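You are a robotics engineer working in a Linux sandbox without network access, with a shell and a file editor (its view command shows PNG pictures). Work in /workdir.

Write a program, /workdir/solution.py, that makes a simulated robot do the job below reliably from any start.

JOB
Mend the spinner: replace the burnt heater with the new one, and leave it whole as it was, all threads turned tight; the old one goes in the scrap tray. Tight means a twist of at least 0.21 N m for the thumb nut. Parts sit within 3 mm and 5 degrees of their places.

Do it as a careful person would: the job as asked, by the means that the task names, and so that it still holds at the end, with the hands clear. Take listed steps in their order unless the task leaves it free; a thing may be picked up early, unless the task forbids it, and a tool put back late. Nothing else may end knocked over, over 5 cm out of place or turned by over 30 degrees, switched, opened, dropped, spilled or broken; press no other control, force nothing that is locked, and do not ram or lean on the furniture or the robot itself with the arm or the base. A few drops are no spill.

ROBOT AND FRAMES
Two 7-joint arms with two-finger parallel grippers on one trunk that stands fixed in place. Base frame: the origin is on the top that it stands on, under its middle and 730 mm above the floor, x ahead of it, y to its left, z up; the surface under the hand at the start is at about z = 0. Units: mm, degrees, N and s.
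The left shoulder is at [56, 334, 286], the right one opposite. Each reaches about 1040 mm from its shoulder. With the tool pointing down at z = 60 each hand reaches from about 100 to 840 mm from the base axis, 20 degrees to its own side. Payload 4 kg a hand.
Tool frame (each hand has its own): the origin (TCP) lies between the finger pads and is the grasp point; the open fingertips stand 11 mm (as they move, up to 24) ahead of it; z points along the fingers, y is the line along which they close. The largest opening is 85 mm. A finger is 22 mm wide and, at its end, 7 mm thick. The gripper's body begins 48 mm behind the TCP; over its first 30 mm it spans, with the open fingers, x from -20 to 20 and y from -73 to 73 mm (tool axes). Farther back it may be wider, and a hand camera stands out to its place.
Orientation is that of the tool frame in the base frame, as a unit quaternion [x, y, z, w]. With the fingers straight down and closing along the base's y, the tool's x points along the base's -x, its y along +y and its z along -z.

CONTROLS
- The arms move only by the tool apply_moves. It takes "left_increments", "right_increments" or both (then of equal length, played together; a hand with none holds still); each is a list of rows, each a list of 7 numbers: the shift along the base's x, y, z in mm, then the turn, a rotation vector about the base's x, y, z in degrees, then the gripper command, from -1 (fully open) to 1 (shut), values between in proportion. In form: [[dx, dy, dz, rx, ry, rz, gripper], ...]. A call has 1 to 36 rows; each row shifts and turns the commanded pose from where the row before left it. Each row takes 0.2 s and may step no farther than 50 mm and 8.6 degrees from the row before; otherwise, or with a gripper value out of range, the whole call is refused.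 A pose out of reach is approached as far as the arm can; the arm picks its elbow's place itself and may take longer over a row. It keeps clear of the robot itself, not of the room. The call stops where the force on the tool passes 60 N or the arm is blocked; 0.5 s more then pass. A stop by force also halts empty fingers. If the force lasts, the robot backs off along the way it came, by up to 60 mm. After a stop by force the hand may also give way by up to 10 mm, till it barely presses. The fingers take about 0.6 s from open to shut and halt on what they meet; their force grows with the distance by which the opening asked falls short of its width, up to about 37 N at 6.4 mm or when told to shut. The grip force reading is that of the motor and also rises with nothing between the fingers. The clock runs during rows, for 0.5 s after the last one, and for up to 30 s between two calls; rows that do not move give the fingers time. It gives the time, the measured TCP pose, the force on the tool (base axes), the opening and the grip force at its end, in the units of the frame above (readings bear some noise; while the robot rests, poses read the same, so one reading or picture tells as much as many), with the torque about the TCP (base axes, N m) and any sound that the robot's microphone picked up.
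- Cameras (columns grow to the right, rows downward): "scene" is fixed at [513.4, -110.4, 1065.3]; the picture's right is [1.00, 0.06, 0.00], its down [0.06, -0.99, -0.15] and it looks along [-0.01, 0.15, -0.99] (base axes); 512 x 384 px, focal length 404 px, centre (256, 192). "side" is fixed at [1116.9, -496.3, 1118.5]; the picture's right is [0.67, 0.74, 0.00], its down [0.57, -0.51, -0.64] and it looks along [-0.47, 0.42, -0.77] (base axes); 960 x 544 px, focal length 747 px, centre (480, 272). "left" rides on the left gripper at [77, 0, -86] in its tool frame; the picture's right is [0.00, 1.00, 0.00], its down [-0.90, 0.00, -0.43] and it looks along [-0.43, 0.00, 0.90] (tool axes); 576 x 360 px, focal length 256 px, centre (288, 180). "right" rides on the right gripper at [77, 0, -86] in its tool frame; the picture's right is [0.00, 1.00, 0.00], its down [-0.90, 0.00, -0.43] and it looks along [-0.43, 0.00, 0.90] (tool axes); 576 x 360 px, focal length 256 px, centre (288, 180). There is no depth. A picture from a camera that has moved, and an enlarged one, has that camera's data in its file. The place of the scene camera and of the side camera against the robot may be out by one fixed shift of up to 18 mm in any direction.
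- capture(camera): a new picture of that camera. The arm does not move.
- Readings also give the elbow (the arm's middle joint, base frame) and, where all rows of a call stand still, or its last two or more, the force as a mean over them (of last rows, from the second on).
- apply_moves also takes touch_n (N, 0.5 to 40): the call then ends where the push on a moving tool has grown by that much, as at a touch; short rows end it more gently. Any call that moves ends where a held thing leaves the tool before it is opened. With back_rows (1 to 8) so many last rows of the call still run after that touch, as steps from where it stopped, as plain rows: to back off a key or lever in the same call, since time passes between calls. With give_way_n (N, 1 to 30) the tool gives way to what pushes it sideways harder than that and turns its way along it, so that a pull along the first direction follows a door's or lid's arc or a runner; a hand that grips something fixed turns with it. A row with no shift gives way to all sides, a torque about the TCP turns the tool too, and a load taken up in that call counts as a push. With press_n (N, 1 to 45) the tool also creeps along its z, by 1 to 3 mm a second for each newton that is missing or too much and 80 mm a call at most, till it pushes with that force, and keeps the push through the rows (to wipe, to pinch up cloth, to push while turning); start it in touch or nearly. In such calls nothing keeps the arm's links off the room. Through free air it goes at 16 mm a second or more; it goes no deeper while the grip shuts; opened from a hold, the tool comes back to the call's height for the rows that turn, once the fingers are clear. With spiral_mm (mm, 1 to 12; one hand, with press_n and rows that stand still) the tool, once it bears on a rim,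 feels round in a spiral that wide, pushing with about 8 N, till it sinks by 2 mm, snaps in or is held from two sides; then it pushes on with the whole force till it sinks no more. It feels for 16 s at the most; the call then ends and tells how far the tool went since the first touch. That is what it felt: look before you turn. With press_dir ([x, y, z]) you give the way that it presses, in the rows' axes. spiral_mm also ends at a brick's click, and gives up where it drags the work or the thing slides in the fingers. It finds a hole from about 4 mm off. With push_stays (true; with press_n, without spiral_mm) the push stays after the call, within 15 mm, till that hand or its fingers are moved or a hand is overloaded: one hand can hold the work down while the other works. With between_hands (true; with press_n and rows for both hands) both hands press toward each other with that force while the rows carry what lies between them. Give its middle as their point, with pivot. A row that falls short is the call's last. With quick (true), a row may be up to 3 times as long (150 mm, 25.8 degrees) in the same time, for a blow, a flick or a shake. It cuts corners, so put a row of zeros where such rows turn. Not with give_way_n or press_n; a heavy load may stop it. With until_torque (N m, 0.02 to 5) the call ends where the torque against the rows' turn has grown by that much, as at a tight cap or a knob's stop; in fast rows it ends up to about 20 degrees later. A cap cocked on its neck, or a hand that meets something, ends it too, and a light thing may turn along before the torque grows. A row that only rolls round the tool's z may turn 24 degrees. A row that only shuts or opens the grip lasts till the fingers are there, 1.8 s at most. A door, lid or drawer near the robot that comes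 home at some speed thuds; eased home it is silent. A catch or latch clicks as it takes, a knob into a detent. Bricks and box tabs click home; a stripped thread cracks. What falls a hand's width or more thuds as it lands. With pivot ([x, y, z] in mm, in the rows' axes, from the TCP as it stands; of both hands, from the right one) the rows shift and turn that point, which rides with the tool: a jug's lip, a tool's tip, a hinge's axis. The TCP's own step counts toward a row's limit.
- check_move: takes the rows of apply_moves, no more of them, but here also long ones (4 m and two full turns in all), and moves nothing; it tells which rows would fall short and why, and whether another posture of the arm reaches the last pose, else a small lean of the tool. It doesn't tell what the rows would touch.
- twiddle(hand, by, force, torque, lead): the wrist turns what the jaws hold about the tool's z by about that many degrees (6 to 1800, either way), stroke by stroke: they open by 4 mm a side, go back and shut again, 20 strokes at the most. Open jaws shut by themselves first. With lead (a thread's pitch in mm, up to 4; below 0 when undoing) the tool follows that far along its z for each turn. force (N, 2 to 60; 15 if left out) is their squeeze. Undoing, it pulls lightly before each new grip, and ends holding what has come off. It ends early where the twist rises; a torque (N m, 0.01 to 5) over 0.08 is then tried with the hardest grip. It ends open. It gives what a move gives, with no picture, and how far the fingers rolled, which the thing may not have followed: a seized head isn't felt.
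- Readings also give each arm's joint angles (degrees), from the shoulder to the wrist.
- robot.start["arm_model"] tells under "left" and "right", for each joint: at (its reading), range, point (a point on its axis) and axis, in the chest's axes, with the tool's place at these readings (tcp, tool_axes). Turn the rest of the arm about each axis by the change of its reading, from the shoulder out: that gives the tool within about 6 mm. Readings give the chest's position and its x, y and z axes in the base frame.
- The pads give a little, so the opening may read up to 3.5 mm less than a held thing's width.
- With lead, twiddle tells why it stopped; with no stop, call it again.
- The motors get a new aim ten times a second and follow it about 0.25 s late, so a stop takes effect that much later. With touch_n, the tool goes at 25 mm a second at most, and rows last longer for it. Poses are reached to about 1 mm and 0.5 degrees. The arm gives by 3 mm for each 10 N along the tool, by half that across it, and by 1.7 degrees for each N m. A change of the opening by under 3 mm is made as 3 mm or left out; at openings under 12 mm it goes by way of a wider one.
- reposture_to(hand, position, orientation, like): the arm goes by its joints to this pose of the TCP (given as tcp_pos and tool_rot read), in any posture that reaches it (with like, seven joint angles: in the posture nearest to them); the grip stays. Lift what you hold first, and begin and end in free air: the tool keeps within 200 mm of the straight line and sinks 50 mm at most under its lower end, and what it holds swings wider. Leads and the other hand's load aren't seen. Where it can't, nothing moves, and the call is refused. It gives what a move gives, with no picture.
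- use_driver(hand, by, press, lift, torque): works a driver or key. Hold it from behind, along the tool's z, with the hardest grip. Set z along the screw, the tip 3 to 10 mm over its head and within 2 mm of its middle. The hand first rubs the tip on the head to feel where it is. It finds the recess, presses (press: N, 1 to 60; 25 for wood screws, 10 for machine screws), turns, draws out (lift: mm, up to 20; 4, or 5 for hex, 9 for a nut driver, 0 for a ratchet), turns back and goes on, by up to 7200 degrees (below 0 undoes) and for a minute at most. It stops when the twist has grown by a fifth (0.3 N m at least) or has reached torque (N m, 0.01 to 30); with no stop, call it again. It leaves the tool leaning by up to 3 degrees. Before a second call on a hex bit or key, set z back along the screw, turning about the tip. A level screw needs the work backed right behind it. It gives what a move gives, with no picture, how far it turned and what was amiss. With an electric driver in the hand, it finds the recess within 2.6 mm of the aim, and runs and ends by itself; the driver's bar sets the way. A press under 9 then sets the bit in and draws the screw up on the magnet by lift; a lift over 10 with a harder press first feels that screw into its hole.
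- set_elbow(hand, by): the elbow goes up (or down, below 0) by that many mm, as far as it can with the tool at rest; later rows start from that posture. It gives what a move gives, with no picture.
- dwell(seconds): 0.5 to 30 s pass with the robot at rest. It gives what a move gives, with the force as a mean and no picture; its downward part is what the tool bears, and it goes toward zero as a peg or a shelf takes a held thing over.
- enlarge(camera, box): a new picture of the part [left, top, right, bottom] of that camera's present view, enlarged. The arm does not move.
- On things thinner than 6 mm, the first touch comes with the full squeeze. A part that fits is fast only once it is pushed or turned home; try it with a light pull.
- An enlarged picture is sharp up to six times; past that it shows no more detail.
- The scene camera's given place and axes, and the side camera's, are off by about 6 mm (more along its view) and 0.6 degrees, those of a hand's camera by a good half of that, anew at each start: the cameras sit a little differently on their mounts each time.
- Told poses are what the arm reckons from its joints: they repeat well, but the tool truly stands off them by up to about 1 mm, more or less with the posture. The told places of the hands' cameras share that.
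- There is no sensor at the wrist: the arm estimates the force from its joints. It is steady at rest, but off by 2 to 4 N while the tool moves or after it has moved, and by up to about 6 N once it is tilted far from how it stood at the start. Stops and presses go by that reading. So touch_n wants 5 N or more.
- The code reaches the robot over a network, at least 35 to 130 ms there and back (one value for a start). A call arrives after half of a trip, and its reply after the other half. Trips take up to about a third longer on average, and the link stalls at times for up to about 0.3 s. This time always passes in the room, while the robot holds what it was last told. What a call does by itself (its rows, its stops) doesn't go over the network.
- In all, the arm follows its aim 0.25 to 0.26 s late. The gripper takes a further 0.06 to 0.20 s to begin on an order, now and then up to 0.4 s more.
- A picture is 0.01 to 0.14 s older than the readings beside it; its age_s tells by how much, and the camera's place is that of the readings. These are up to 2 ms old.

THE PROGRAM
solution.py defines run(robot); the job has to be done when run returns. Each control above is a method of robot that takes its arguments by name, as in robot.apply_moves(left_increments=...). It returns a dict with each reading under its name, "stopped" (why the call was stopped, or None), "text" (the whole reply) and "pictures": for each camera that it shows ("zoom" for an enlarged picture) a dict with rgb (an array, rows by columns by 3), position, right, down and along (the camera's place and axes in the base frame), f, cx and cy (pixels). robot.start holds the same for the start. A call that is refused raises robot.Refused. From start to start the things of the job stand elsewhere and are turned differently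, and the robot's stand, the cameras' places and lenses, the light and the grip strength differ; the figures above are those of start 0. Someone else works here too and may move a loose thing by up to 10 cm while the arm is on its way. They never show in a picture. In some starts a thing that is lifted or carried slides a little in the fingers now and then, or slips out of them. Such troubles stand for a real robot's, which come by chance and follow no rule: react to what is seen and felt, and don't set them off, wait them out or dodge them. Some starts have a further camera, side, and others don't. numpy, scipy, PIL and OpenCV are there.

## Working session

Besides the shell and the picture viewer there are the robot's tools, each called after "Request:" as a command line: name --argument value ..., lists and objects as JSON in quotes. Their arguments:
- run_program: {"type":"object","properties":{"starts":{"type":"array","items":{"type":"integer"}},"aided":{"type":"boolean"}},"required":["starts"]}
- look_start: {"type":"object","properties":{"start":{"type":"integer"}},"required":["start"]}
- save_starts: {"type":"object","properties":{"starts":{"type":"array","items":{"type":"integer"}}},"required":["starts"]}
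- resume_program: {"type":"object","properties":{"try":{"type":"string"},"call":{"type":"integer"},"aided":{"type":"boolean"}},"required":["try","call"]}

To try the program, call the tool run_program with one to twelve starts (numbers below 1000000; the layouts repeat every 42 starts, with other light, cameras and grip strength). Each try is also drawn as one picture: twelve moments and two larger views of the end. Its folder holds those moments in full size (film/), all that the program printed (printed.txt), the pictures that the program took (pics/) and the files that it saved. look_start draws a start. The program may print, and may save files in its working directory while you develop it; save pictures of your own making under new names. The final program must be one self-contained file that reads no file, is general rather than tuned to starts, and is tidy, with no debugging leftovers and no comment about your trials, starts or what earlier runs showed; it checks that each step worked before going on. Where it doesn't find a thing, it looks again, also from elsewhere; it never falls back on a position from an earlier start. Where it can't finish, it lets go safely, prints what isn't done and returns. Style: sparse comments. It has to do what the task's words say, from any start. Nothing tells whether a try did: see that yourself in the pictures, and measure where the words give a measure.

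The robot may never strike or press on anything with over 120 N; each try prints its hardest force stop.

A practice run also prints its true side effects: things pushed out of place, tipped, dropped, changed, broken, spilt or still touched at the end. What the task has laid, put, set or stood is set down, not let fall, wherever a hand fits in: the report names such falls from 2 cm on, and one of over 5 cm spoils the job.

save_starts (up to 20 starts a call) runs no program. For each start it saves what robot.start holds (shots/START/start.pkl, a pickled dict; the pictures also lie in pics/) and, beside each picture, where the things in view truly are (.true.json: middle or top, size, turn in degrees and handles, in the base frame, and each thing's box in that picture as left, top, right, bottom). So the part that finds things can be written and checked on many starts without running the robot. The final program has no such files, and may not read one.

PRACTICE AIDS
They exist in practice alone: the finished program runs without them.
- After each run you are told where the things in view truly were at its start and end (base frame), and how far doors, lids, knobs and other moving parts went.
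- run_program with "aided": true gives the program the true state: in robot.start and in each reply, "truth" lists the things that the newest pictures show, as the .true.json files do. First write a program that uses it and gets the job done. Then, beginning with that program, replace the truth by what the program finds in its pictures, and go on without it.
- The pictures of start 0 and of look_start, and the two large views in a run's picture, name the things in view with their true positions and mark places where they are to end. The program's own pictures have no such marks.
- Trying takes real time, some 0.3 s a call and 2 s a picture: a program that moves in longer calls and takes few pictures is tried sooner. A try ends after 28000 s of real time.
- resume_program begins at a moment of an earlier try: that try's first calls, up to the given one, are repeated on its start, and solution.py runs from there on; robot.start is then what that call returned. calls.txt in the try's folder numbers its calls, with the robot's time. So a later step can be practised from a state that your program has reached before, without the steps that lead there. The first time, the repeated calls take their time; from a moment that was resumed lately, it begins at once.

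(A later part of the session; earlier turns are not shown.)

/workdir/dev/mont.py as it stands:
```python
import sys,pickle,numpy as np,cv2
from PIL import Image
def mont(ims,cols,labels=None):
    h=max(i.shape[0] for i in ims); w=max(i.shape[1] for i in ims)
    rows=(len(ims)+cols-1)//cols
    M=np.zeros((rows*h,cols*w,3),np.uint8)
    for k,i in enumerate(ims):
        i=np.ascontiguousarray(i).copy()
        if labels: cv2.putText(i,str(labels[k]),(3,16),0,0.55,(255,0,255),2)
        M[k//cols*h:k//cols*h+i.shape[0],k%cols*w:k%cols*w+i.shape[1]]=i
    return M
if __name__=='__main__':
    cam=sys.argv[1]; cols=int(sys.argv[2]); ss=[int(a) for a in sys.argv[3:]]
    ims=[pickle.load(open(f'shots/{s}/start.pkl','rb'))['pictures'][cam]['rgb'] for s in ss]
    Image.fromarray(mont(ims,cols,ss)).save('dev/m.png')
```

View /workdir/dev/m1.png

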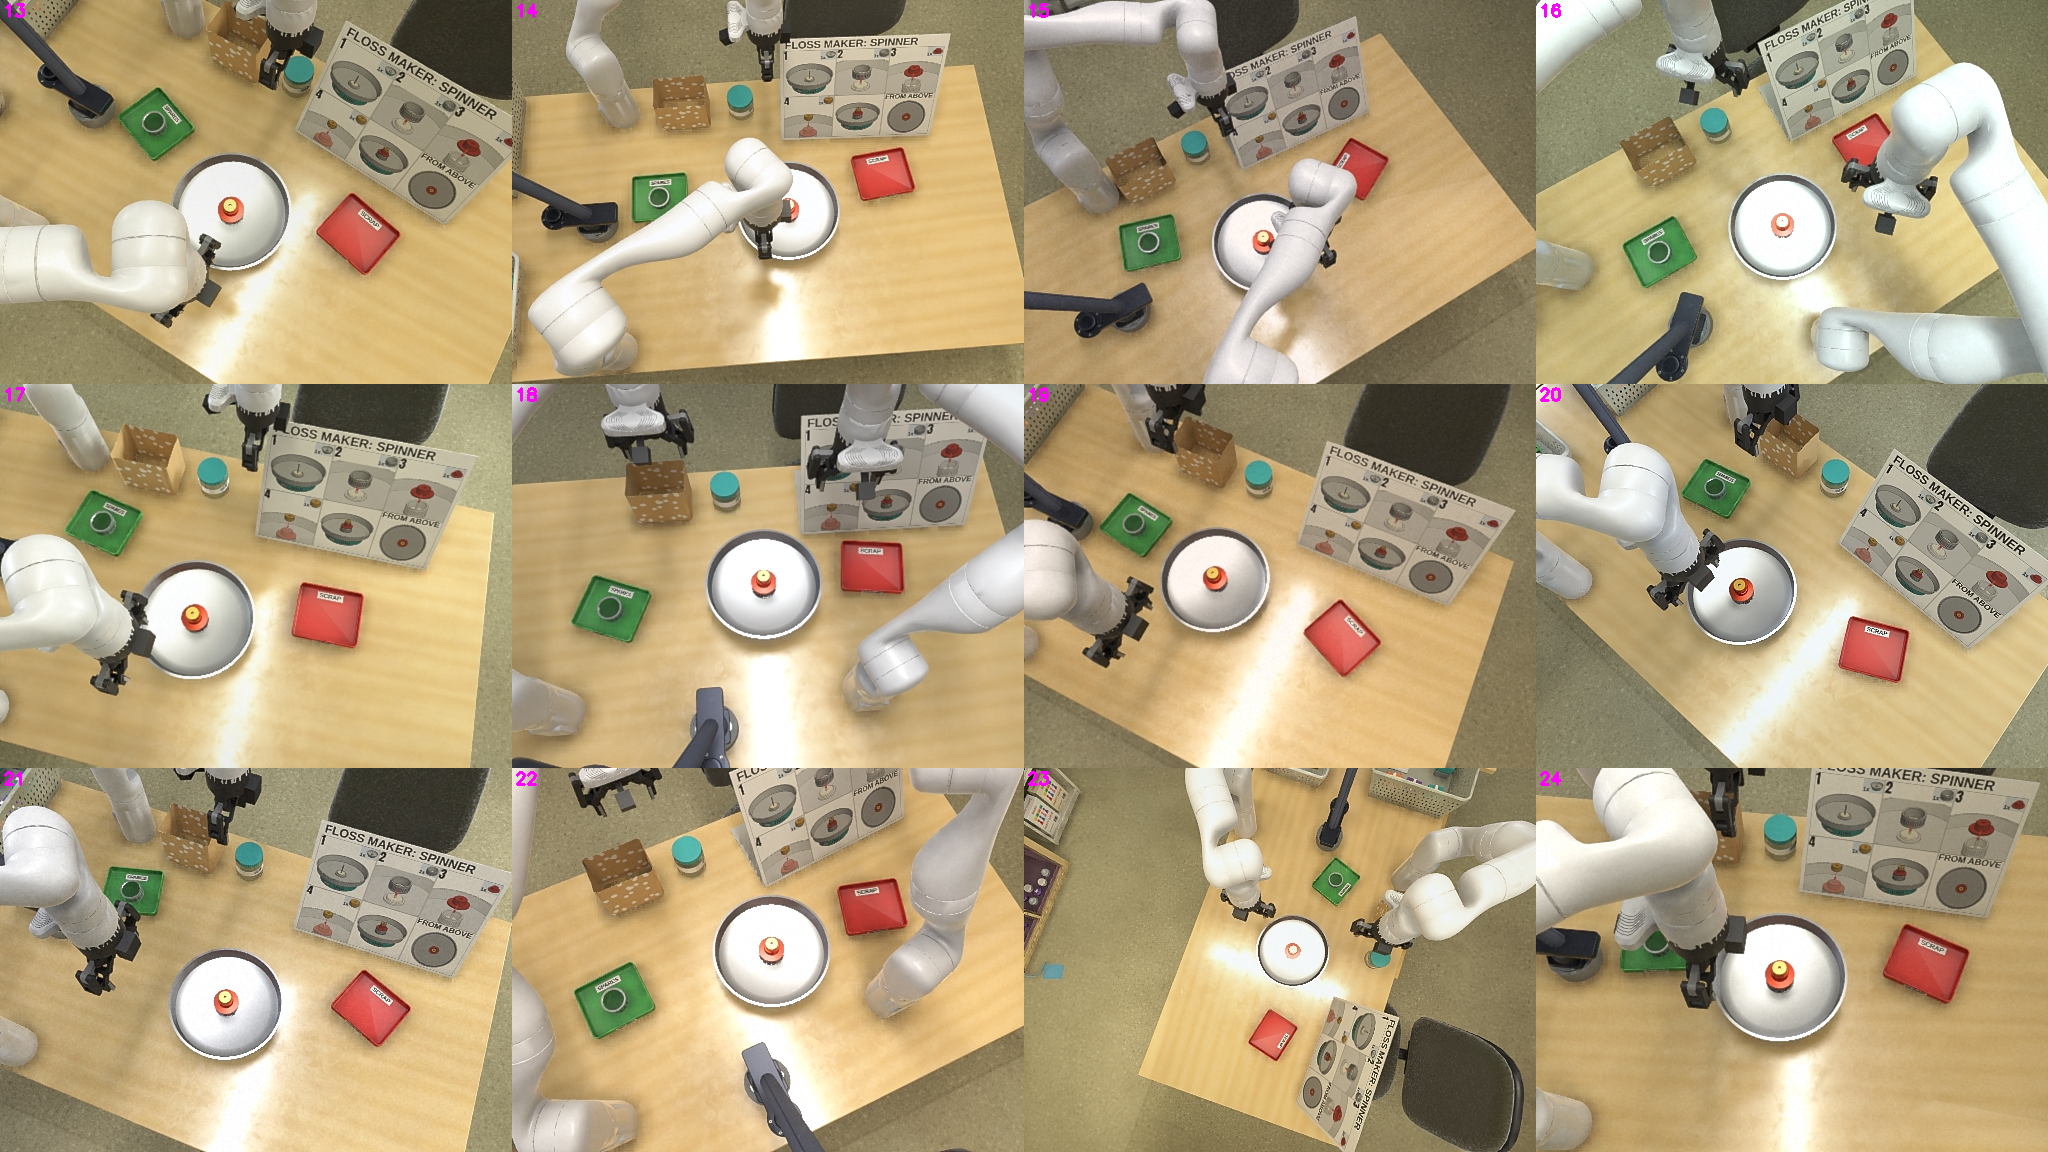

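View /workdir/dev/m2.png

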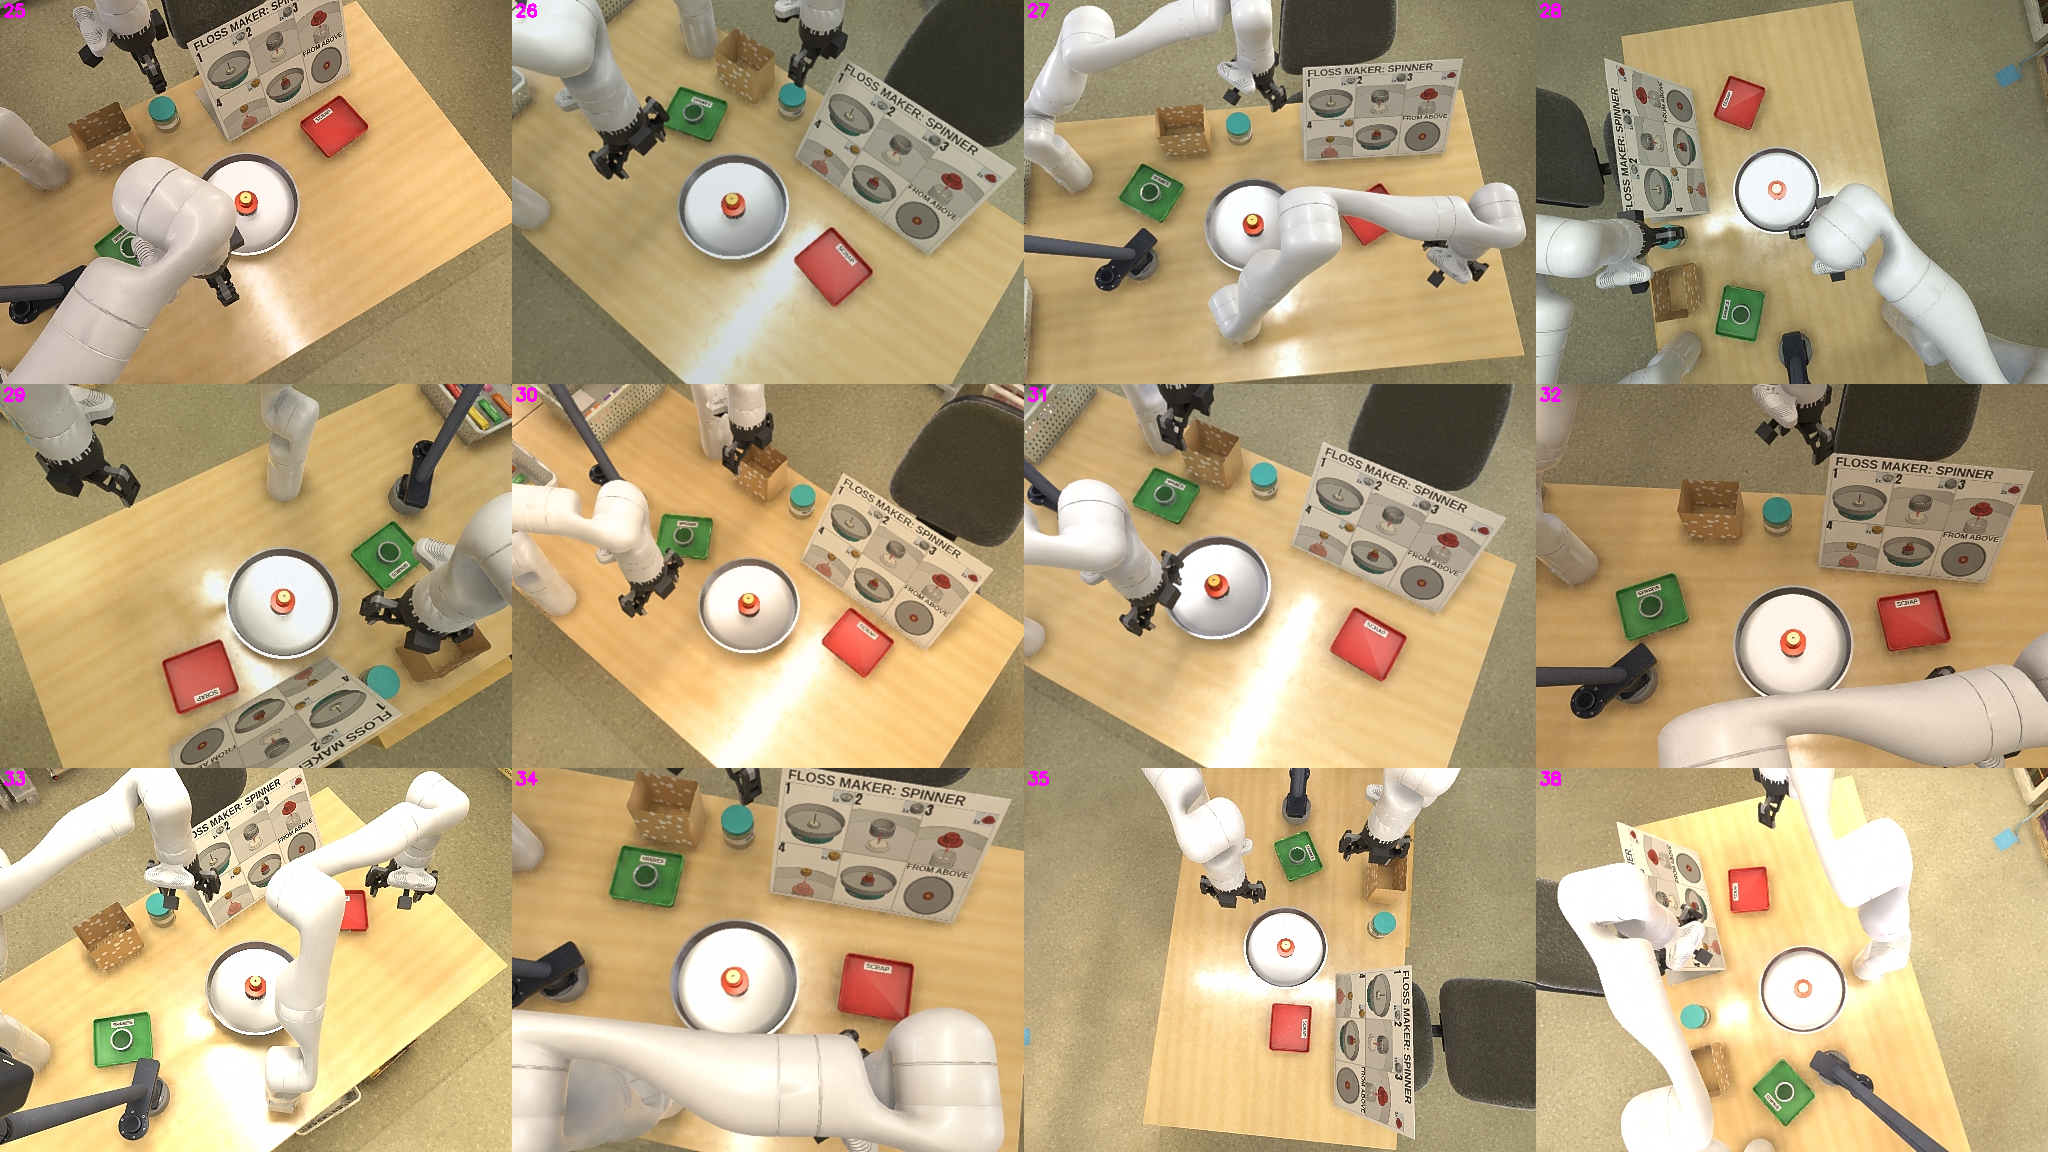

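```bash
cd /workdir && cat > dev/base.py <<'E'
import numpy as np, time, pickle
from scipy.spatial.transform import Rotation as Rot
from PIL import Image
np.set_printoptions(precision=2,suppress=True,linewidth=200)
def down(yaw):
    return Rot.from_euler('z',yaw,degrees=True)*Rot.from_quat([0,1,0,0])
class B:
    def __init__(s,robot):
        s.r=robot; s.last=robot.start; s.g={'left':-1.,'right':-1.}; s.n=0
        s.truth={}
        s.note(robot.start,False)
    def note(s,r,pr=True):
        s.last=r
        for t in (r.get('truth') or []):
            if isinstance(t,dict): s.truth[t['name']]=t
        return r
    def show(s,h,tag=''):
        r=s.last
        print(tag,'t',r['t'],r[h+'_tcp_pos'],r[h+'_tool_rot'],'F',r[h+'_contact_force'],'M',r[h+'_moment'],'w',r[h+'_gripper_width'],r[h+'_grasp_force'],r[h+'_joint angles'],'stopped',r['stopped'],list(r.get('pictures',{})))
    def pos(s,h): return np.array(s.last[h+'_tcp_pos'],float)
    def rot(s,h): return Rot.from_quat(s.last[h+'_tool_rot'])
    def rows(s,h,p=None,R=None,g=None,step=45,n=1):
        p0=s.pos(h); p=p0 if p is None else np.array(p,float)
        rv=np.zeros(3) if R is None else (R*s.rot(h).inv()).as_rotvec(degrees=True)
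        n=int(max(n,np.ceil(np.linalg.norm(p-p0)/step),np.ceil(np.linalg.norm(rv)/8)))
        g=s.g[h] if g is None else g
        return [[*map(float,(p-p0)/n),*map(float,rv/n),float(g)]]*n
    def go(s,h,p=None,R=None,g=None,step=45,n=1,tag='go',**kw):
        rows=s.rows(h,p,R,g,step,n)
        if g is not None: s.g[h]=g
        t=time.time()
        s.note(s.r.apply_moves(**{h+'_increments':rows},**kw)); s.show(h,tag+' %.1fs'%(time.time()-t))
        return s.last
    def snap(s,cam,name,box=None):
        t=time.time()
        r=s.r.capture(camera=cam) if box is None else s.r.enlarge(camera=cam,box=[int(b) for b in box])
        s.note(r)
        p=r['pictures'][cam if box is None else 'zoom']
        Image.fromarray(p['rgb']).save(name+'.png'); pickle.dump((dict(p),{k:v for k,v in r.items() if k!='pictures'}),open(name+'.pkl','wb'))
        print('snap',name,p['rgb'].shape,p['f'],p['cx'],p['cy'],'%.1fs'%(time.time()-t))
        return p
def opening(w): return 1-2*w/85.
E
cat dev/base.py > solution.py; cat >> solution.py <<'E'
def run(robot):
    b=B(robot)
    print(type(robot.start.get('truth')), robot.start.get('truth'))
    print([a for a in dir(robot) if not a.startswith('_')])
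    c=np.array(b.truth['thumb nut']['centre'])
    h='right'
    r=b.go(h,[c[0],c[1],220],down(0))
    print(r['text']); print(r.keys())
    b.snap(h,'a0'); b.snap(h,'a0z',[240,100,336,196])
    b.go(h,[c[0],c[1],160],down(0))
    b.snap(h,'a1'); b.snap(h,'a1z',[208,110,368,270])
    b.go(h,[c[0],c[1],128],down(0),g=opening(45),n=4)
    b.snap(h,'a2'); b.snap(h,'a2z',[208,180,368,340])
    r=b.note(robot.twiddle(hand=h,by=-360,lead=-1.0,force=30)); print(r['text']); print(r.keys())
    b.snap(h,'a3'); print(b.truth['thumb nut'])
E
```

```text
(no output)
```

Request:
run_program --starts '[0]' --aided true

```text
start 0: the program crashed; ended at 2 s after 3 calls; force stops 0; side effects: none; picture: runs/004_start0/film.png
truly, at the start (base frame, mm): hire floss maker middle [465.0, -24.0, 58.0], turned 31.0 degrees; new heater middle [146.0, 101.0, 17.0], turned -12.0 degrees; spinner lid middle [465.0, -24.0, 92.0], turned 31.0 degrees; thumb nut middle [465.0, -24.0, 114.0], turned 31.0 degrees; burnt heater middle [465.0, -24.0, 71.0], turned 31.0 degrees; scrap tray top [789.0, 78.0, 4.0], turned 11.0 degrees; favour jar lid middle [400.0, 315.0, 81.0], turned -180.0 degrees; favour jar middle [400.0, 315.0, 43.0], turned -180.0 degrees; floss maker leaflet middle [672.0, 292.0, 133.0], turned 6.0 degrees; kraft party bag middle [240.0, 315.0, 59.0]
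truly, at the end (base frame, mm): hire floss maker middle [465.0, -24.0, 58.0], turned 31.0 degrees; new heater middle [146.0, 101.0, 17.0], turned -12.0 degrees; spinner lid middle [465.0, -24.0, 92.0], turned 31.0 degrees; thumb nut middle [465.0, -24.0, 114.0], turned 31.0 degrees; burnt heater middle [465.0, -24.0, 71.0], turned 31.0 degrees; scrap tray top [789.0, 78.0, 4.0], turned 11.0 degrees; favour jar lid middle [400.0, 315.0, 81.0], turned -180.0 degrees; favour jar middle [400.0, 315.0, 43.0], turned -180.0 degrees; floss maker leaflet middle [672.0, 292.0, 133.0], turned 6.0 degrees; kraft party bag middle [240.0, 315.0, 59.0]; scrap tray middle [789.0, 78.0, 11.0], turned 11.0 degrees; spares tray middle [147.0, 104.0, 11.0], turned -12.0 degrees
e': [672.0, 292.0, 133.0], 'size': [420.0, 193.0, 265.0], 'yaw': 6.0, 'tilt': 0, 'foot_top_z': [0.0, 265.0]}, {'name': 'kraft party bag', 'centre': [240.0, 315.0, 59.0], 'corners': [[175.0, 358.0, 1.0], [175.0, 272.0, 131.0], [305.0, 272.0, 131.0], [305.0, 357.0, 34.0]], 'top_z': 131.0}]
['Refused', 'start']
go 1.4s t 1.9 [464.8, -23.9, 219.4] [-0.001, 1.0, -0.001, -0.001] F [0.4, 2.0, 1.0] M [-0.2, -0.11, -0.1] w 85.1 0.0 [24.1, 32.9, -21.7, 80.4, 12.4, 69.1, 133.1] stopped None []
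t: 1.9
left_tcp_pos: [460.6, 287.9, 344.8]
left_tool_rot: [-0.001, 1.0, -0.001, -0.001]
left_contact_force: [0.0, 0.3, 0.0]
left_moment: [-0.04, 0.0, -0.01]
left_gripper_width: 85.1
left_grasp_force: 0.2
left_joint angles: [-41.2, 29.3, -76.7, 83.5, 28.3, 89.2, 145.8]
left_elbow: [203.9, 470.2, 656.0]
right_tcp_pos: [464.8, -23.9, 219.4]
right_tool_rot: [-0.001, 1.0, -0.001, -0.001]
right_contact_force: [0.4, 2.0, 1.0]
right_moment: [-0.2, -0.11, -0.1]
right_gripper_width: 85.1
right_grasp_force: 0.0
right_joint angles: [24.1, 32.9, -21.7, 80.4, 12.4, 69.1, 133.1]
right_elbow: [270.0, -243.1, 640.0]
right joints allow a turn about the tool's z of: [360.0, -80.0]
chest position: [0.0, -0.1, 285.9]
chest axes: [[1.0, 0.0, 0.0], [0.0, 1.0, 0.0], [0.0, 0.0, 1.0]]
dict_keys(['stopped', 'text', 't', 'left_tcp_pos', 'left_tool_rot', 'left_contact_force', 'left_moment', 'left_gripper_width', 'left_grasp_force', 'left_joint angles', 'left_elbow', 'right_tcp_pos', 'right_tool_rot', 'right_contact_force', 'right_moment', 'right_gripper_width', 'right_grasp_force', 'right_joint angles', 'right_elbow', "right joints allow a turn about the tool's z of", 'chest position', 'chest axes', 'truth', 'pictures'])
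snap a0 (360, 576, 3) 255.9 288.0 180.0 0.6s
snap a0z (360, 576, 3) 959.7 288.0 300.0 0.6s
Traceback (most recent call last):
  File "solution.py", line 52, in run
    b.go(h,[c[0],c[1],160],down(0))
    ~~~~^^^^^^^^^^^^^^^^^^^^^^^^^^^
  File "solution.py", line 29, in go
    rows=s.rows(h,p,R,g,step,n)
  File "solution.py", line 23, in rows
    p0=s.pos(h); p=p0 if p is None else np.array(p,float)
  File "solution.py", line 20, in pos
    def pos(s,h): return np.array(s.last[h+'_tcp_pos'],float)
                                  ~~~~~~^^^^^^^^^^^^^^
KeyError: 'right_tcp_pos'
```

```bash
cd /workdir && sed -i "s/        s.last=r\$/        if 'left_tcp_pos' in r: s.last=r/" dev/base.py && sed -i "s/pickle.dump((dict(p),{k:v for k,v in r.items() if k!='pictures'})/pickle.dump((dict(p),{k:v for k,v in s.last.items() if k!='pictures'},r.get('truth'))/" dev/base.py && ls -R runs | head -40; cat runs/004_start0/calls.txt; cat dev/base.py > solution.py; cat >> solution.py <<'E'
def run(robot):
    b=B(robot)
    c=np.array(b.truth['thumb nut']['centre'])
    h='right'
    r=b.go(h,[c[0],c[1],220],down(0))
    b.snap(h,'a0'); b.snap(h,'a0z',[240,130,336,190])
    b.go(h,[c[0],c[1],160],down(0))
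    b.snap(h,'a1'); b.snap(h,'a1z',[160,150,416,310])
    b.go(h,[c[0],c[1],128],down(0),g=opening(45),n=4)
    b.snap(h,'a2'); b.snap(h,'a2z',[160,150,416,310])
    r=b.note(robot.twiddle(hand=h,by=-360,lead=-1.0,force=30)); print(r['text']); print(r.keys())
    b.snap(h,'a3'); print(b.truth['thumb nut'])
E
```

```text
runs:
004_start0

runs/004_start0:
a0.pkl
a0.png
a0z.pkl
a0z.png
calls.txt
film
film.png
pics
printed.txt
solution.py

runs/004_start0/film:
00_0s.png
01_0s.png
02_0s.png
03_0s.png
04_0s.png
05_0s.png
06_2s.png
07_2s.png
08_2s.png
09_2s.png
10_2s.png
11_2s.png

runs/004_start0/pics:
000_left.json
000_left.png
000_right.json
000_right.png
000_scene.json
000_scene.png
000_side.json
000_side.png
002_right.json
002_right.png
1 1.9 s apply_moves
2 2.0 s capture
3 2.1 s enlarge
```

Request:
run_program --starts '[0]' --aided true

```text
start 0: the program ran to its end; ended at 50 s after 11 calls; force stops 0; side effects: none; picture: runs/005_start0/film.png
truly, at the start (base frame, mm): hire floss maker middle [465.0, -24.0, 58.0], turned 31.0 degrees; new heater middle [146.0, 101.0, 17.0], turned -12.0 degrees; spinner lid middle [465.0, -24.0, 92.0], turned 31.0 degrees; thumb nut middle [465.0, -24.0, 114.0], turned 31.0 degrees; burnt heater middle [465.0, -24.0, 71.0], turned 31.0 degrees; scrap tray top [789.0, 78.0, 4.0], turned 11.0 degrees; favour jar lid middle [400.0, 315.0, 81.0], turned -180.0 degrees; favour jar middle [400.0, 315.0, 43.0], turned -180.0 degrees; floss maker leaflet middle [672.0, 292.0, 133.0], turned 6.0 degrees; kraft party bag middle [240.0, 315.0, 59.0]
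truly, at the end (base frame, mm): hire floss maker middle [465.0, -24.0, 58.0], turned 31.0 degrees; new heater middle [146.0, 101.0, 17.0], turned -12.0 degrees; spinner lid middle [465.0, -24.0, 92.0], turned 31.0 degrees; thumb nut middle [465.0, -24.0, 115.0], turned 36.0 degrees; burnt heater middle [465.0, -24.0, 71.0], turned 31.0 degrees; scrap tray top [789.0, 78.0, 4.0], turned 11.0 degrees; favour jar lid middle [400.0, 315.0, 81.0], turned -180.0 degrees; favour jar middle [400.0, 315.0, 43.0], turned -180.0 degrees; floss maker leaflet middle [672.0, 292.0, 133.0], turned 6.0 degrees; scrap tray middle [789.0, 78.0, 11.0], turned 11.0 degrees; kraft party bag middle [240.0, 315.0, 59.0]; spares tray middle [147.0, 104.0, 11.0], turned -12.0 degrees
go 1.4s t 1.8 [464.9, -23.8, 219.8] [0.0, 1.0, -0.001, -0.001] F [0.1, 1.4, -0.1] M [-0.13, -0.14, -0.02] w 85.1 0.0 [24.1, 33.0, -21.7, 80.2, 12.4, 69.3, 133.0] stopped None []
snap a0 (360, 576, 3) 255.9 288.0 180.0 0.6s
snap a0z (360, 576, 3) 1535.6 288.0 300.0 0.6s
go 0.8s t 3.1 [465.3, -23.9, 160.3] [0.0, 1.0, 0.0, 0.0] F [-0.8, 1.7, 1.0] M [-0.14, -0.23, 0.13] w 85.1 0.1 [24.2, 36.6, -21.1, 86.0, 14.3, 60.2, 131.4] stopped None []
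snap a1 (360, 576, 3) 255.9 288.0 180.0 0.6s
snap a1z (360, 576, 3) 575.8 288.0 67.5 0.6s
go 1.0s t 4.8 [464.7, -23.9, 128.2] [0.0, 1.0, 0.0, 0.0] F [-0.4, 1.4, 0.2] M [-0.25, -0.18, -0.01] w 45.2 0.0 [25.2, 38.8, -19.4, 88.4, 14.6, 55.3, 131.1] stopped None []
snap a2 (360, 576, 3) 255.9 288.0 180.0 0.6s
snap a2z (360, 576, 3) 575.8 288.0 67.5 0.6s
t: 50.0
left_tcp_pos: [460.6, 287.9, 344.8]
left_tool_rot: [-0.001, 1.0, -0.001, -0.001]
left_contact_force: [0.1, 0.1, -0.1]
left_mean force: [0.21, 0.26, -0.19]
left_moment: [-0.02, 0.01, -0.01]
left_gripper_width: 85.1
left_grasp_force: 0.1
left_joint angles: [-41.2, 29.4, -76.7, 83.5, 28.3, 89.2, 145.8]
left_elbow: [203.9, 470.2, 656.0]
right_tcp_pos: [465.0, -23.9, 130.0]
right_tool_rot: [0.008, 1.0, 0.002, -0.001]
right_contact_force: [0.0, 0.9, 0.5]
right_mean force: [-0.04, 0.86, 0.39]
right_moment: [-0.14, -0.05, 0.07]
right_gripper_width: 41.6
right_grasp_force: 0.1
right_joint angles: [17.9, 41.2, -31.9, 88.0, 24.0, 57.7, 122.8]
right_elbow: [322.9, -252.0, 604.9]
chest position: [0.0, -0.1, 285.9]
chest axes: [[1.0, 0.0, 0.0], [0.0, 1.0, 0.0], [0.0, 0.0, 1.0]]
fingers rolled: -360.0
strokes: 4
dict_keys(['stopped', 'text', 't', 'left_tcp_pos', 'left_tool_rot', 'left_contact_force', 'left_mean force', 'left_moment', 'left_gripper_width', 'left_grasp_force', 'left_joint angles', 'left_elbow', 'right_tcp_pos', 'right_tool_rot', 'right_contact_force', 'right_mean force', 'right_moment', 'right_gripper_width', 'right_grasp_force', 'right_joint angles', 'right_elbow', 'chest position', 'chest axes', 'fingers rolled', 'strokes', 'truth', 'pictures'])
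snap a3 (360, 576, 3) 255.9 288.0 180.0 0.7s
{'name': 'thumb nut', 'centre': [465.0, -24.0, 115.0], 'size': [28.0, 28.0, 17.0], 'yaw': 36.0, 'tilt': 0, 'foot_top_z': [106.0, 123.0]}
```

```bash
cd /workdir && cat > dev/mf.py <<'E'
import sys,numpy as np,os
sys.path.insert(0,'/workdir/dev')
from mont import mont
from PIL import Image
cols=int(sys.argv[1]); fs=sys.argv[2:]
Image.fromarray(mont([np.array(Image.open(f).convert('RGB')) for f in fs],cols,[os.path.basename(f)[:-4] for f in fs])).save('/workdir/dev/m.png')
E
cd runs/005_start0; python3 ../../dev/mf.py 3 a0.png a0z.png a1.png a1z.png a2.png a2z.png a3.png
```

```text
(no output)
```

View /workdir/dev/m.png

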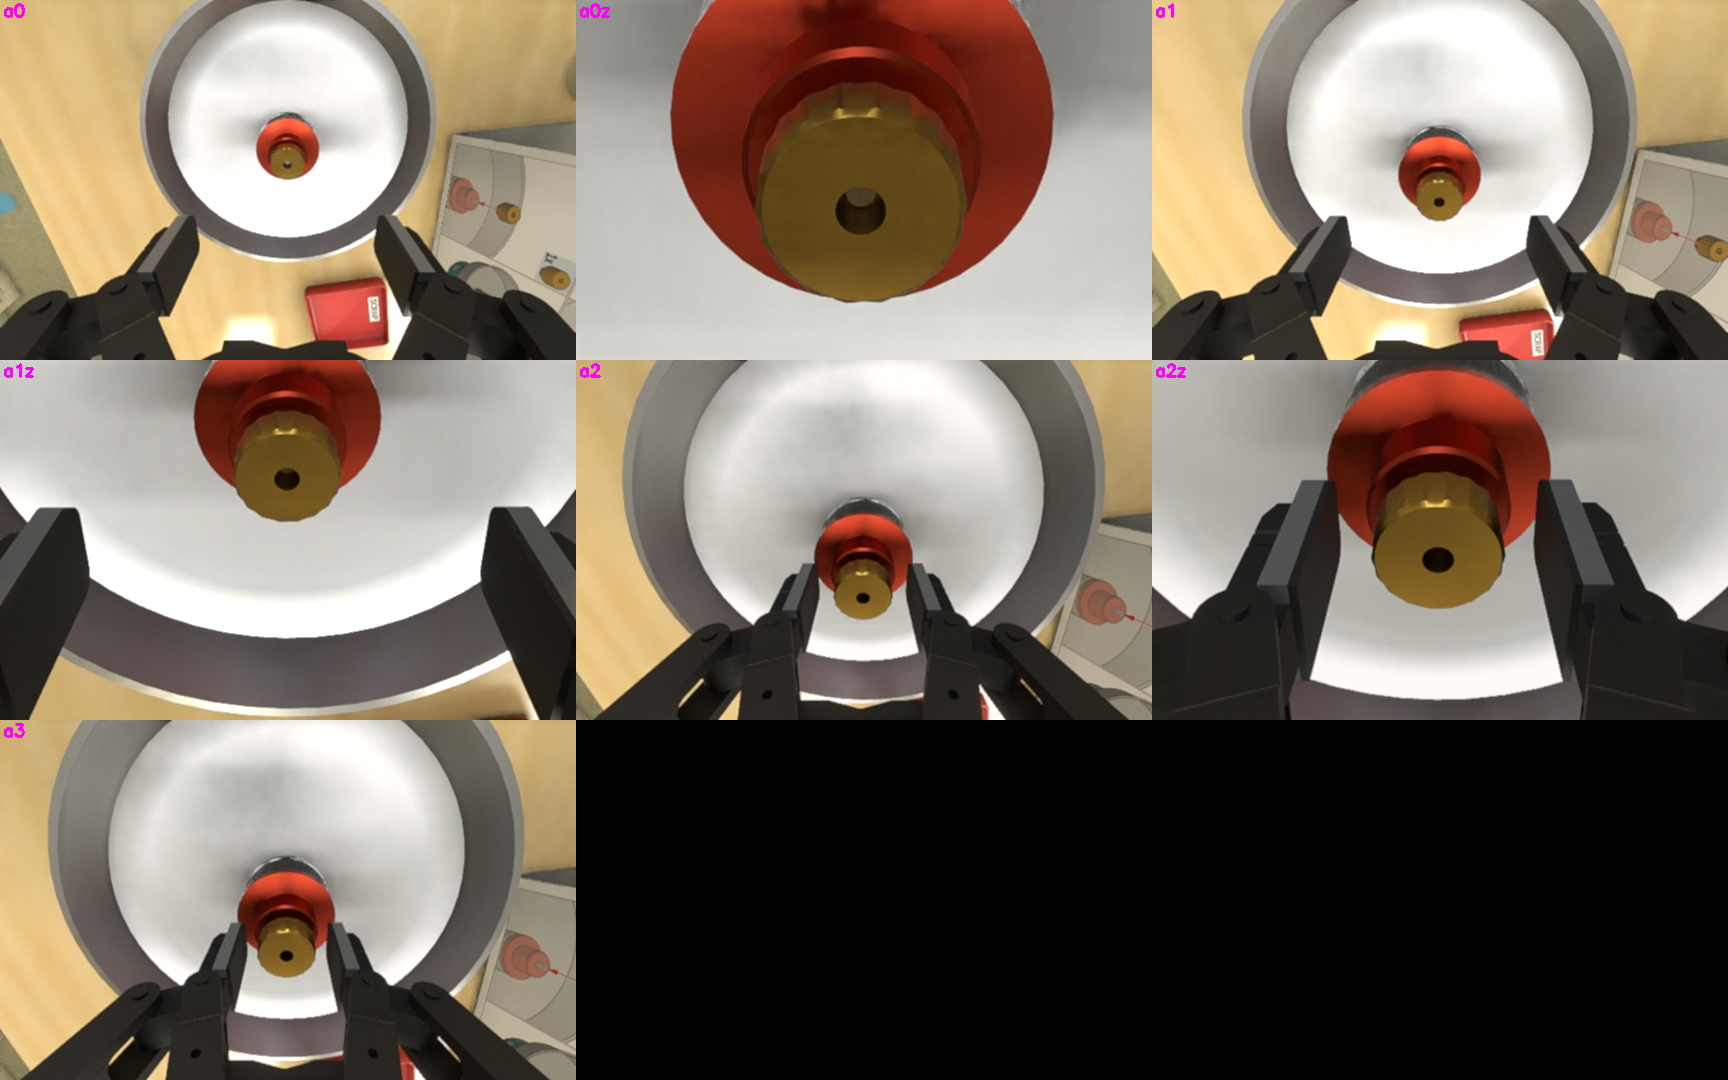

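```bash
cd /workdir && cat runs/005_start0/calls.txt; cat dev/base.py > solution.py; cat >> solution.py <<'E'
def short(r,h): 
    return [l for l in r['text'].split('\n') if not l.startswith(('left','chest','right_joint','right_elbow'))]
def run(robot):
    b=B(robot)
    h='right'
    for i in range(12):
        t=time.time()
        r=b.note(robot.twiddle(hand=h,by=-720,lead=-1.0,force=30)); print(short(r,h),time.time()-t)
        b.snap(h,'a%d'%i,[160,150,416,310]); print(b.truth.get('thumb nut'))
        if r['right_gripper_width']<31: break
    b.g[h]=opening(22)
    b.go(h,b.pos(h)+[0,0,30],n=4)
    b.snap(h,'b0'); b.snap(h,'b0z',[160,150,416,310]); print(b.truth.get('thumb nut'))
E
```

```text
1 1.8 s apply_moves
2 1.8 s capture
3 2.0 s enlarge
4 3.1 s apply_moves
5 3.1 s capture
6 3.3 s enlarge
7 4.8 s apply_moves
8 4.8 s capture
9 5.0 s enlarge
10 50.0 s twiddle
11 50.0 s capture
```

Request:
resume_program --try "runs/005_start0" --call 10 --aided true

```text
start 0: the program ran to its end; ended at 690 s after 21 calls; force stops 0; side effects: none; picture: runs/006_start0/film.png
truly, at the start (base frame, mm): hire floss maker middle [465.0, -24.0, 58.0], turned 31.0 degrees; new heater middle [146.0, 101.0, 17.0], turned -12.0 degrees; spinner lid middle [465.0, -24.0, 92.0], turned 31.0 degrees; thumb nut middle [465.0, -24.0, 114.0], turned 31.0 degrees; burnt heater middle [465.0, -24.0, 71.0], turned 31.0 degrees; scrap tray top [789.0, 78.0, 4.0], turned 11.0 degrees; favour jar lid middle [400.0, 315.0, 81.0], turned -180.0 degrees; favour jar middle [400.0, 315.0, 43.0], turned -180.0 degrees; floss maker leaflet middle [672.0, 292.0, 133.0], turned 6.0 degrees; kraft party bag middle [240.0, 315.0, 59.0]
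truly, at the end (base frame, mm): hire floss maker middle [465.0, -24.0, 58.0], turned 32.0 degrees; new heater middle [146.0, 101.0, 17.0], turned -12.0 degrees; spinner lid middle [465.0, -24.0, 92.0], turned 32.0 degrees; thumb nut middle [465.0, -24.0, 120.0], turned 105.0 degrees; burnt heater middle [465.0, -24.0, 71.0], turned 32.0 degrees; scrap tray top [789.0, 78.0, 4.0], turned 11.0 degrees; favour jar lid middle [400.0, 315.0, 81.0], turned -180.0 degrees; favour jar middle [400.0, 315.0, 43.0], turned -180.0 degrees; floss maker leaflet middle [672.0, 292.0, 133.0], turned 6.0 degrees; kraft party bag middle [240.0, 315.0, 59.0]; scrap tray middle [789.0, 78.0, 11.0], turned 11.0 degrees; spares tray middle [147.0, 104.0, 11.0], turned -12.0 degrees
cp_pos: [466.0, -22.4, 139.9]', 'right_tool_rot: [0.856, 0.517, -0.01, 0.006]', 'right_contact_force: [-3.2, 2.3, 0.8]', 'right_mean force: [-3.12, 2.38, 0.74]', 'right_moment: [-0.26, -0.66, 0.01]', 'right_gripper_width: 41.2', 'right_grasp_force: 0.0', 'fingers rolled: -367.0', 'strokes: 6'] 82.71384286880493
snap a5 (360, 576, 3) 575.8 288.0 67.5 0.8s
{'name': 'thumb nut', 'centre': [465.0, -24.0, 120.0], 'size': [28.0, 28.0, 17.0], 'yaw': 106.0, 'tilt': 0, 'foot_top_z': [111.0, 128.0]}
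['t: 526.7', 'right_tcp_pos: [466.6, -21.6, 143.2]', 'right_tool_rot: [-0.498, 0.867, -0.006, -0.012]', 'right_contact_force: [-0.3, 2.7, 0.7]', 'right_mean force: [-0.43, 2.59, 0.81]', 'right_moment: [-0.38, -0.21, -0.03]', 'right_gripper_width: 41.2', 'right_grasp_force: 0.1', 'fingers rolled: -720.0', 'strokes: 6'] 88.73728156089783
snap a6 (360, 576, 3) 575.8 288.0 67.5 0.9s
{'name': 'thumb nut', 'centre': [465.0, -24.0, 120.0], 'size': [28.0, 28.0, 17.0], 'yaw': 106.0, 'tilt': 0, 'foot_top_z': [111.0, 128.0]}
['t: 603.6', 'right_tcp_pos: [465.6, -22.9, 146.3]', 'right_tool_rot: [-0.487, 0.873, -0.008, -0.011]', 'right_contact_force: [-0.9, 2.3, -0.2]', 'right_mean force: [-0.96, 2.17, -0.26]', 'right_moment: [-0.26, -0.23, 0.08]', 'right_gripper_width: 41.2', 'right_grasp_force: 0.1', 'fingers rolled: -720.0', 'strokes: 6'] 92.9507954120636
snap a7 (360, 576, 3) 575.8 288.0 67.5 0.8s
{'name': 'thumb nut', 'centre': [465.0, -24.0, 120.0], 'size': [28.0, 28.0, 17.0], 'yaw': 106.0, 'tilt': 0, 'foot_top_z': [111.0, 128.0]}
['t: 688.4', 'right_tcp_pos: [464.4, -23.2, 152.0]', 'right_tool_rot: [0.737, 0.676, -0.011, 0.008]', 'right_contact_force: [-0.3, 1.7, 0.7]', 'right_mean force: [-0.33, 1.62, 0.63]', 'right_moment: [-0.22, -0.14, -0.04]', 'right_gripper_width: 0.0', 'right_grasp_force: 28.2', 'fingers rolled: -604.0', 'strokes: 6', 'stopped: the grip shut on nothing'] 99.98728942871094
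snap a8 (360, 576, 3) 575.8 288.0 67.5 0.8s
{'name': 'thumb nut', 'centre': [465.0, -24.0, 120.0], 'size': [28.0, 28.0, 17.0], 'yaw': 105.0, 'tilt': 0, 'foot_top_z': [111.0, 128.0]}
go 1.4s t 689.9 [464.9, -24.2, 182.0] [0.737, 0.676, -0.01, 0.007] F [-1.6, 3.6, -1.7] M [-0.53, -0.32, -0.01] w 22.0 0.1 [25.6, 35.6, -20.0, 83.0, 13.6, 65.0, 36.9] stopped None []
snap b0 (360, 576, 3) 255.9 288.0 180.0 0.7s
snap b0z (360, 576, 3) 575.8 288.0 67.5 0.7s
{'name': 'thumb nut', 'centre': [465.0, -24.0, 120.0], 'size': [28.0, 28.0, 17.0], 'yaw': 105.0, 'tilt': 0, 'foot_top_z': [111.0, 128.0]}
```

```bash
cd /workdir/runs/006_start0; cat printed.txt | cut -c1-420; python3 ../../dev/mf.py 3 a0.png a1.png a2.png a3.png a4.png a5.png a6.png a7.png b0z.png
```

```text
['t: 119.1', 'right_tcp_pos: [465.8, -23.7, 132.0]', 'right_tool_rot: [0.01, 1.0, -0.001, -0.008]', 'right_contact_force: [0.0, 1.6, -0.7]', 'right_mean force: [-0.02, 1.65, -0.8]', 'right_moment: [-0.18, -0.15, 0.0]', 'right_gripper_width: 41.2', 'right_grasp_force: 0.1', 'fingers rolled: -720.0', 'strokes: 5'] 103.07686138153076
snap a0 (360, 576, 3) 575.8 288.0 67.5 0.7s
{'name': 'thumb nut', 'centre': [465.0, -24.0, 117.0], 'size': [28.0, 28.0, 17.0], 'yaw': 37.0, 'tilt': 0, 'foot_top_z': [108.0, 125.0]}
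['t: 189.8', 'right_tcp_pos: [464.9, -23.6, 133.9]', 'right_tool_rot: [0.01, 1.0, -0.003, -0.005]', 'right_contact_force: [-0.7, 2.2, 2.0]', 'right_mean force: [-0.8, 2.13, 2.04]', 'right_moment: [-0.34, -0.18, -0.03]', 'right_gripper_width: 41.2', 'right_grasp_force: 0.0', 'fingers rolled: -720.0', 'strokes: 5'] 93.65955877304077
snap a1 (360, 576, 3) 575.8 288.0 67.5 0.7s
{'name': 'thumb nut', 'centre': [465.0, -24.0, 119.0], 'size': [28.0, 28.0, 17.0], 'yaw': 43.0, 'tilt': 0, 'foot_top_z': [110.0, 127.0]}
['t: 254.1', 'right_tcp_pos: [464.2, -26.2, 135.3]', 'right_tool_rot: [-0.528, 0.849, -0.003, -0.006]', 'right_contact_force: [-0.6, 1.0, 0.5]', 'right_mean force: [-0.54, 1.05, 0.47]', 'right_moment: [-0.17, -0.07, -0.06]', 'right_gripper_width: 41.2', 'right_grasp_force: 0.0', 'fingers rolled: -601.0', 'strokes: 6'] 90.84986734390259
snap a2 (360, 576, 3) 575.8 288.0 67.5 0.9s
{'name': 'thumb nut', 'centre': [465.0, -24.0, 120.0], 'size': [28.0, 28.0, 17.0], 'yaw': 106.0, 'tilt': 0, 'foot_top_z': [111.0, 128.0]}
['t: 323.6', 'right_tcp_pos: [465.4, -23.2, 135.0]', 'right_tool_rot: [0.872, 0.49, -0.006, 0.005]', 'right_contact_force: [-0.7, 3.8, 1.1]', 'right_mean force: [-0.72, 3.84, 1.02]', 'right_moment: [-0.67, -0.12, -0.08]', 'right_gripper_width: 41.2', 'right_grasp_force: 0.0', 'fingers rolled: -356.0', 'strokes: 6'] 83.12484383583069
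snap a3 (360, 576, 3) 575.8 288.0 67.5 0.8s
{'name': 'thumb nut', 'centre': [465.0, -24.0, 120.0], 'size': [28.0, 28.0, 17.0], 'yaw': 106.0, 'tilt': 0, 'foot_top_z': [111.0, 128.0]}
['t: 392.9', 'right_tcp_pos: [466.1, -22.5, 138.3]', 'right_tool_rot: [-0.483, 0.876, -0.005, -0.01]', 'right_contact_force: [-0.8, 2.5, -0.2]', 'right_mean force: [-0.79, 2.32, -0.05]', 'right_moment: [-0.42, -0.28, -0.03]', 'right_gripper_width: 40.3', 'right_grasp_force: 0.1', 'fingers rolled: -720.0', 'strokes: 6'] 88.40356707572937
snap a4 (360, 576, 3) 575.8 288.0 67.5 0.9s
{'name': 'thumb nut', 'centre': [465.0, -24.0, 120.0], 'size': [28.0, 28.0, 17.0], 'yaw': 106.0, 'tilt': 0, 'foot_top_z': [111.0, 128.0]}
['t: 458.9', 'right_tcp_pos: [466.0, -22.4, 139.9]', 'right_tool_rot: [0.856, 0.517, -0.01, 0.006]', 'right_contact_force: [-3.2, 2.3, 0.8]', 'right_mean force: [-3.12, 2.38, 0.74]', 'right_moment: [-0.26, -0.66, 0.01]', 'right_gripper_width: 41.2', 'right_grasp_force: 0.0', 'fingers rolled: -367.0', 'strokes: 6'] 82.71384286880493
snap a5 (360, 576, 3) 575.8 288.0 67.5 0.8s
{'name': 'thumb nut', 'centre': [465.0, -24.0, 120.0], 'size': [28.0, 28.0, 17.0], 'yaw': 106.0, 'tilt': 0, 'foot_top_z': [111.0, 128.0]}
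['t: 526.7', 'right_tcp_pos: [466.6, -21.6, 143.2]', 'right_tool_rot: [-0.498, 0.867, -0.006, -0.012]', 'right_contact_force: [-0.3, 2.7, 0.7]', 'right_mean force: [-0.43, 2.59, 0.81]', 'right_moment: [-0.38, -0.21, -0.03]', 'right_gripper_width: 41.2', 'right_grasp_force: 0.1', 'fingers rolled: -720.0', 'strokes: 6'] 88.73728156089783
snap a6 (360, 576, 3) 575.8 288.0 67.5 0.9s
{'name': 'thumb nut', 'centre': [465.0, -24.0, 120.0], 'size': [28.0, 28.0, 17.0], 'yaw': 106.0, 'tilt': 0, 'foot_top_z': [111.0, 128.0]}
['t: 603.6', 'right_tcp_pos: [465.6, -22.9, 146.3]', 'right_tool_rot: [-0.487, 0.873, -0.008, -0.011]', 'right_contact_force: [-0.9, 2.3, -0.2]', 'right_mean force: [-0.96, 2.17, -0.26]', 'right_moment: [-0.26, -0.23, 0.08]', 'right_gripper_width: 41.2', 'right_grasp_force: 0.1', 'fingers rolled: -720.0', 'strokes: 6'] 92.9507954120636
snap a7 (360, 576, 3) 575.8 288.0 67.5 0.8s
{'name': 'thumb nut', 'centre': [465.0, -24.0, 120.0], 'size': [28.0, 28.0, 17.0], 'yaw': 106.0, 'tilt': 0, 'foot_top_z': [111.0, 128.0]}
['t: 688.4', 'right_tcp_pos: [464.4, -23.2, 152.0]', 'right_tool_rot: [0.737, 0.676, -0.011, 0.008]', 'right_contact_force: [-0.3, 1.7, 0.7]', 'right_mean force: [-0.33, 1.62, 0.63]', 'right_moment: [-0.22, -0.14, -0.04]', 'right_gripper_width: 0.0', 'right_grasp_force: 28.2', 'fingers rolled: -604.0', 'strokes: 6', 'stopped: the grip shut on nothing'] 99.98728942871094
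snap a8 (360, 576, 3) 575.8 288.0 67.5 0.8s
{'name': 'thumb nut', 'centre': [465.0, -24.0, 120.0], 'size': [28.0, 28.0, 17.0], 'yaw': 105.0, 'tilt': 0, 'foot_top_z': [111.0, 128.0]}
go 1.4s t 689.9 [464.9, -24.2, 182.0] [0.737, 0.676, -0.01, 0.007] F [-1.6, 3.6, -1.7] M [-0.53, -0.32, -0.01] w 22.0 0.1 [25.6, 35.6, -20.0, 83.0, 13.6, 65.0, 36.9] stopped None []
snap b0 (360, 576, 3) 255.9 288.0 180.0 0.7s
snap b0z (360, 576, 3) 575.8 288.0 67.5 0.7s
{'name': 'thumb nut', 'centre': [465.0, -24.0, 120.0], 'size': [28.0, 28.0, 17.0], 'yaw': 105.0, 'tilt': 0, 'foot_top_z': [111.0, 128.0]}
```

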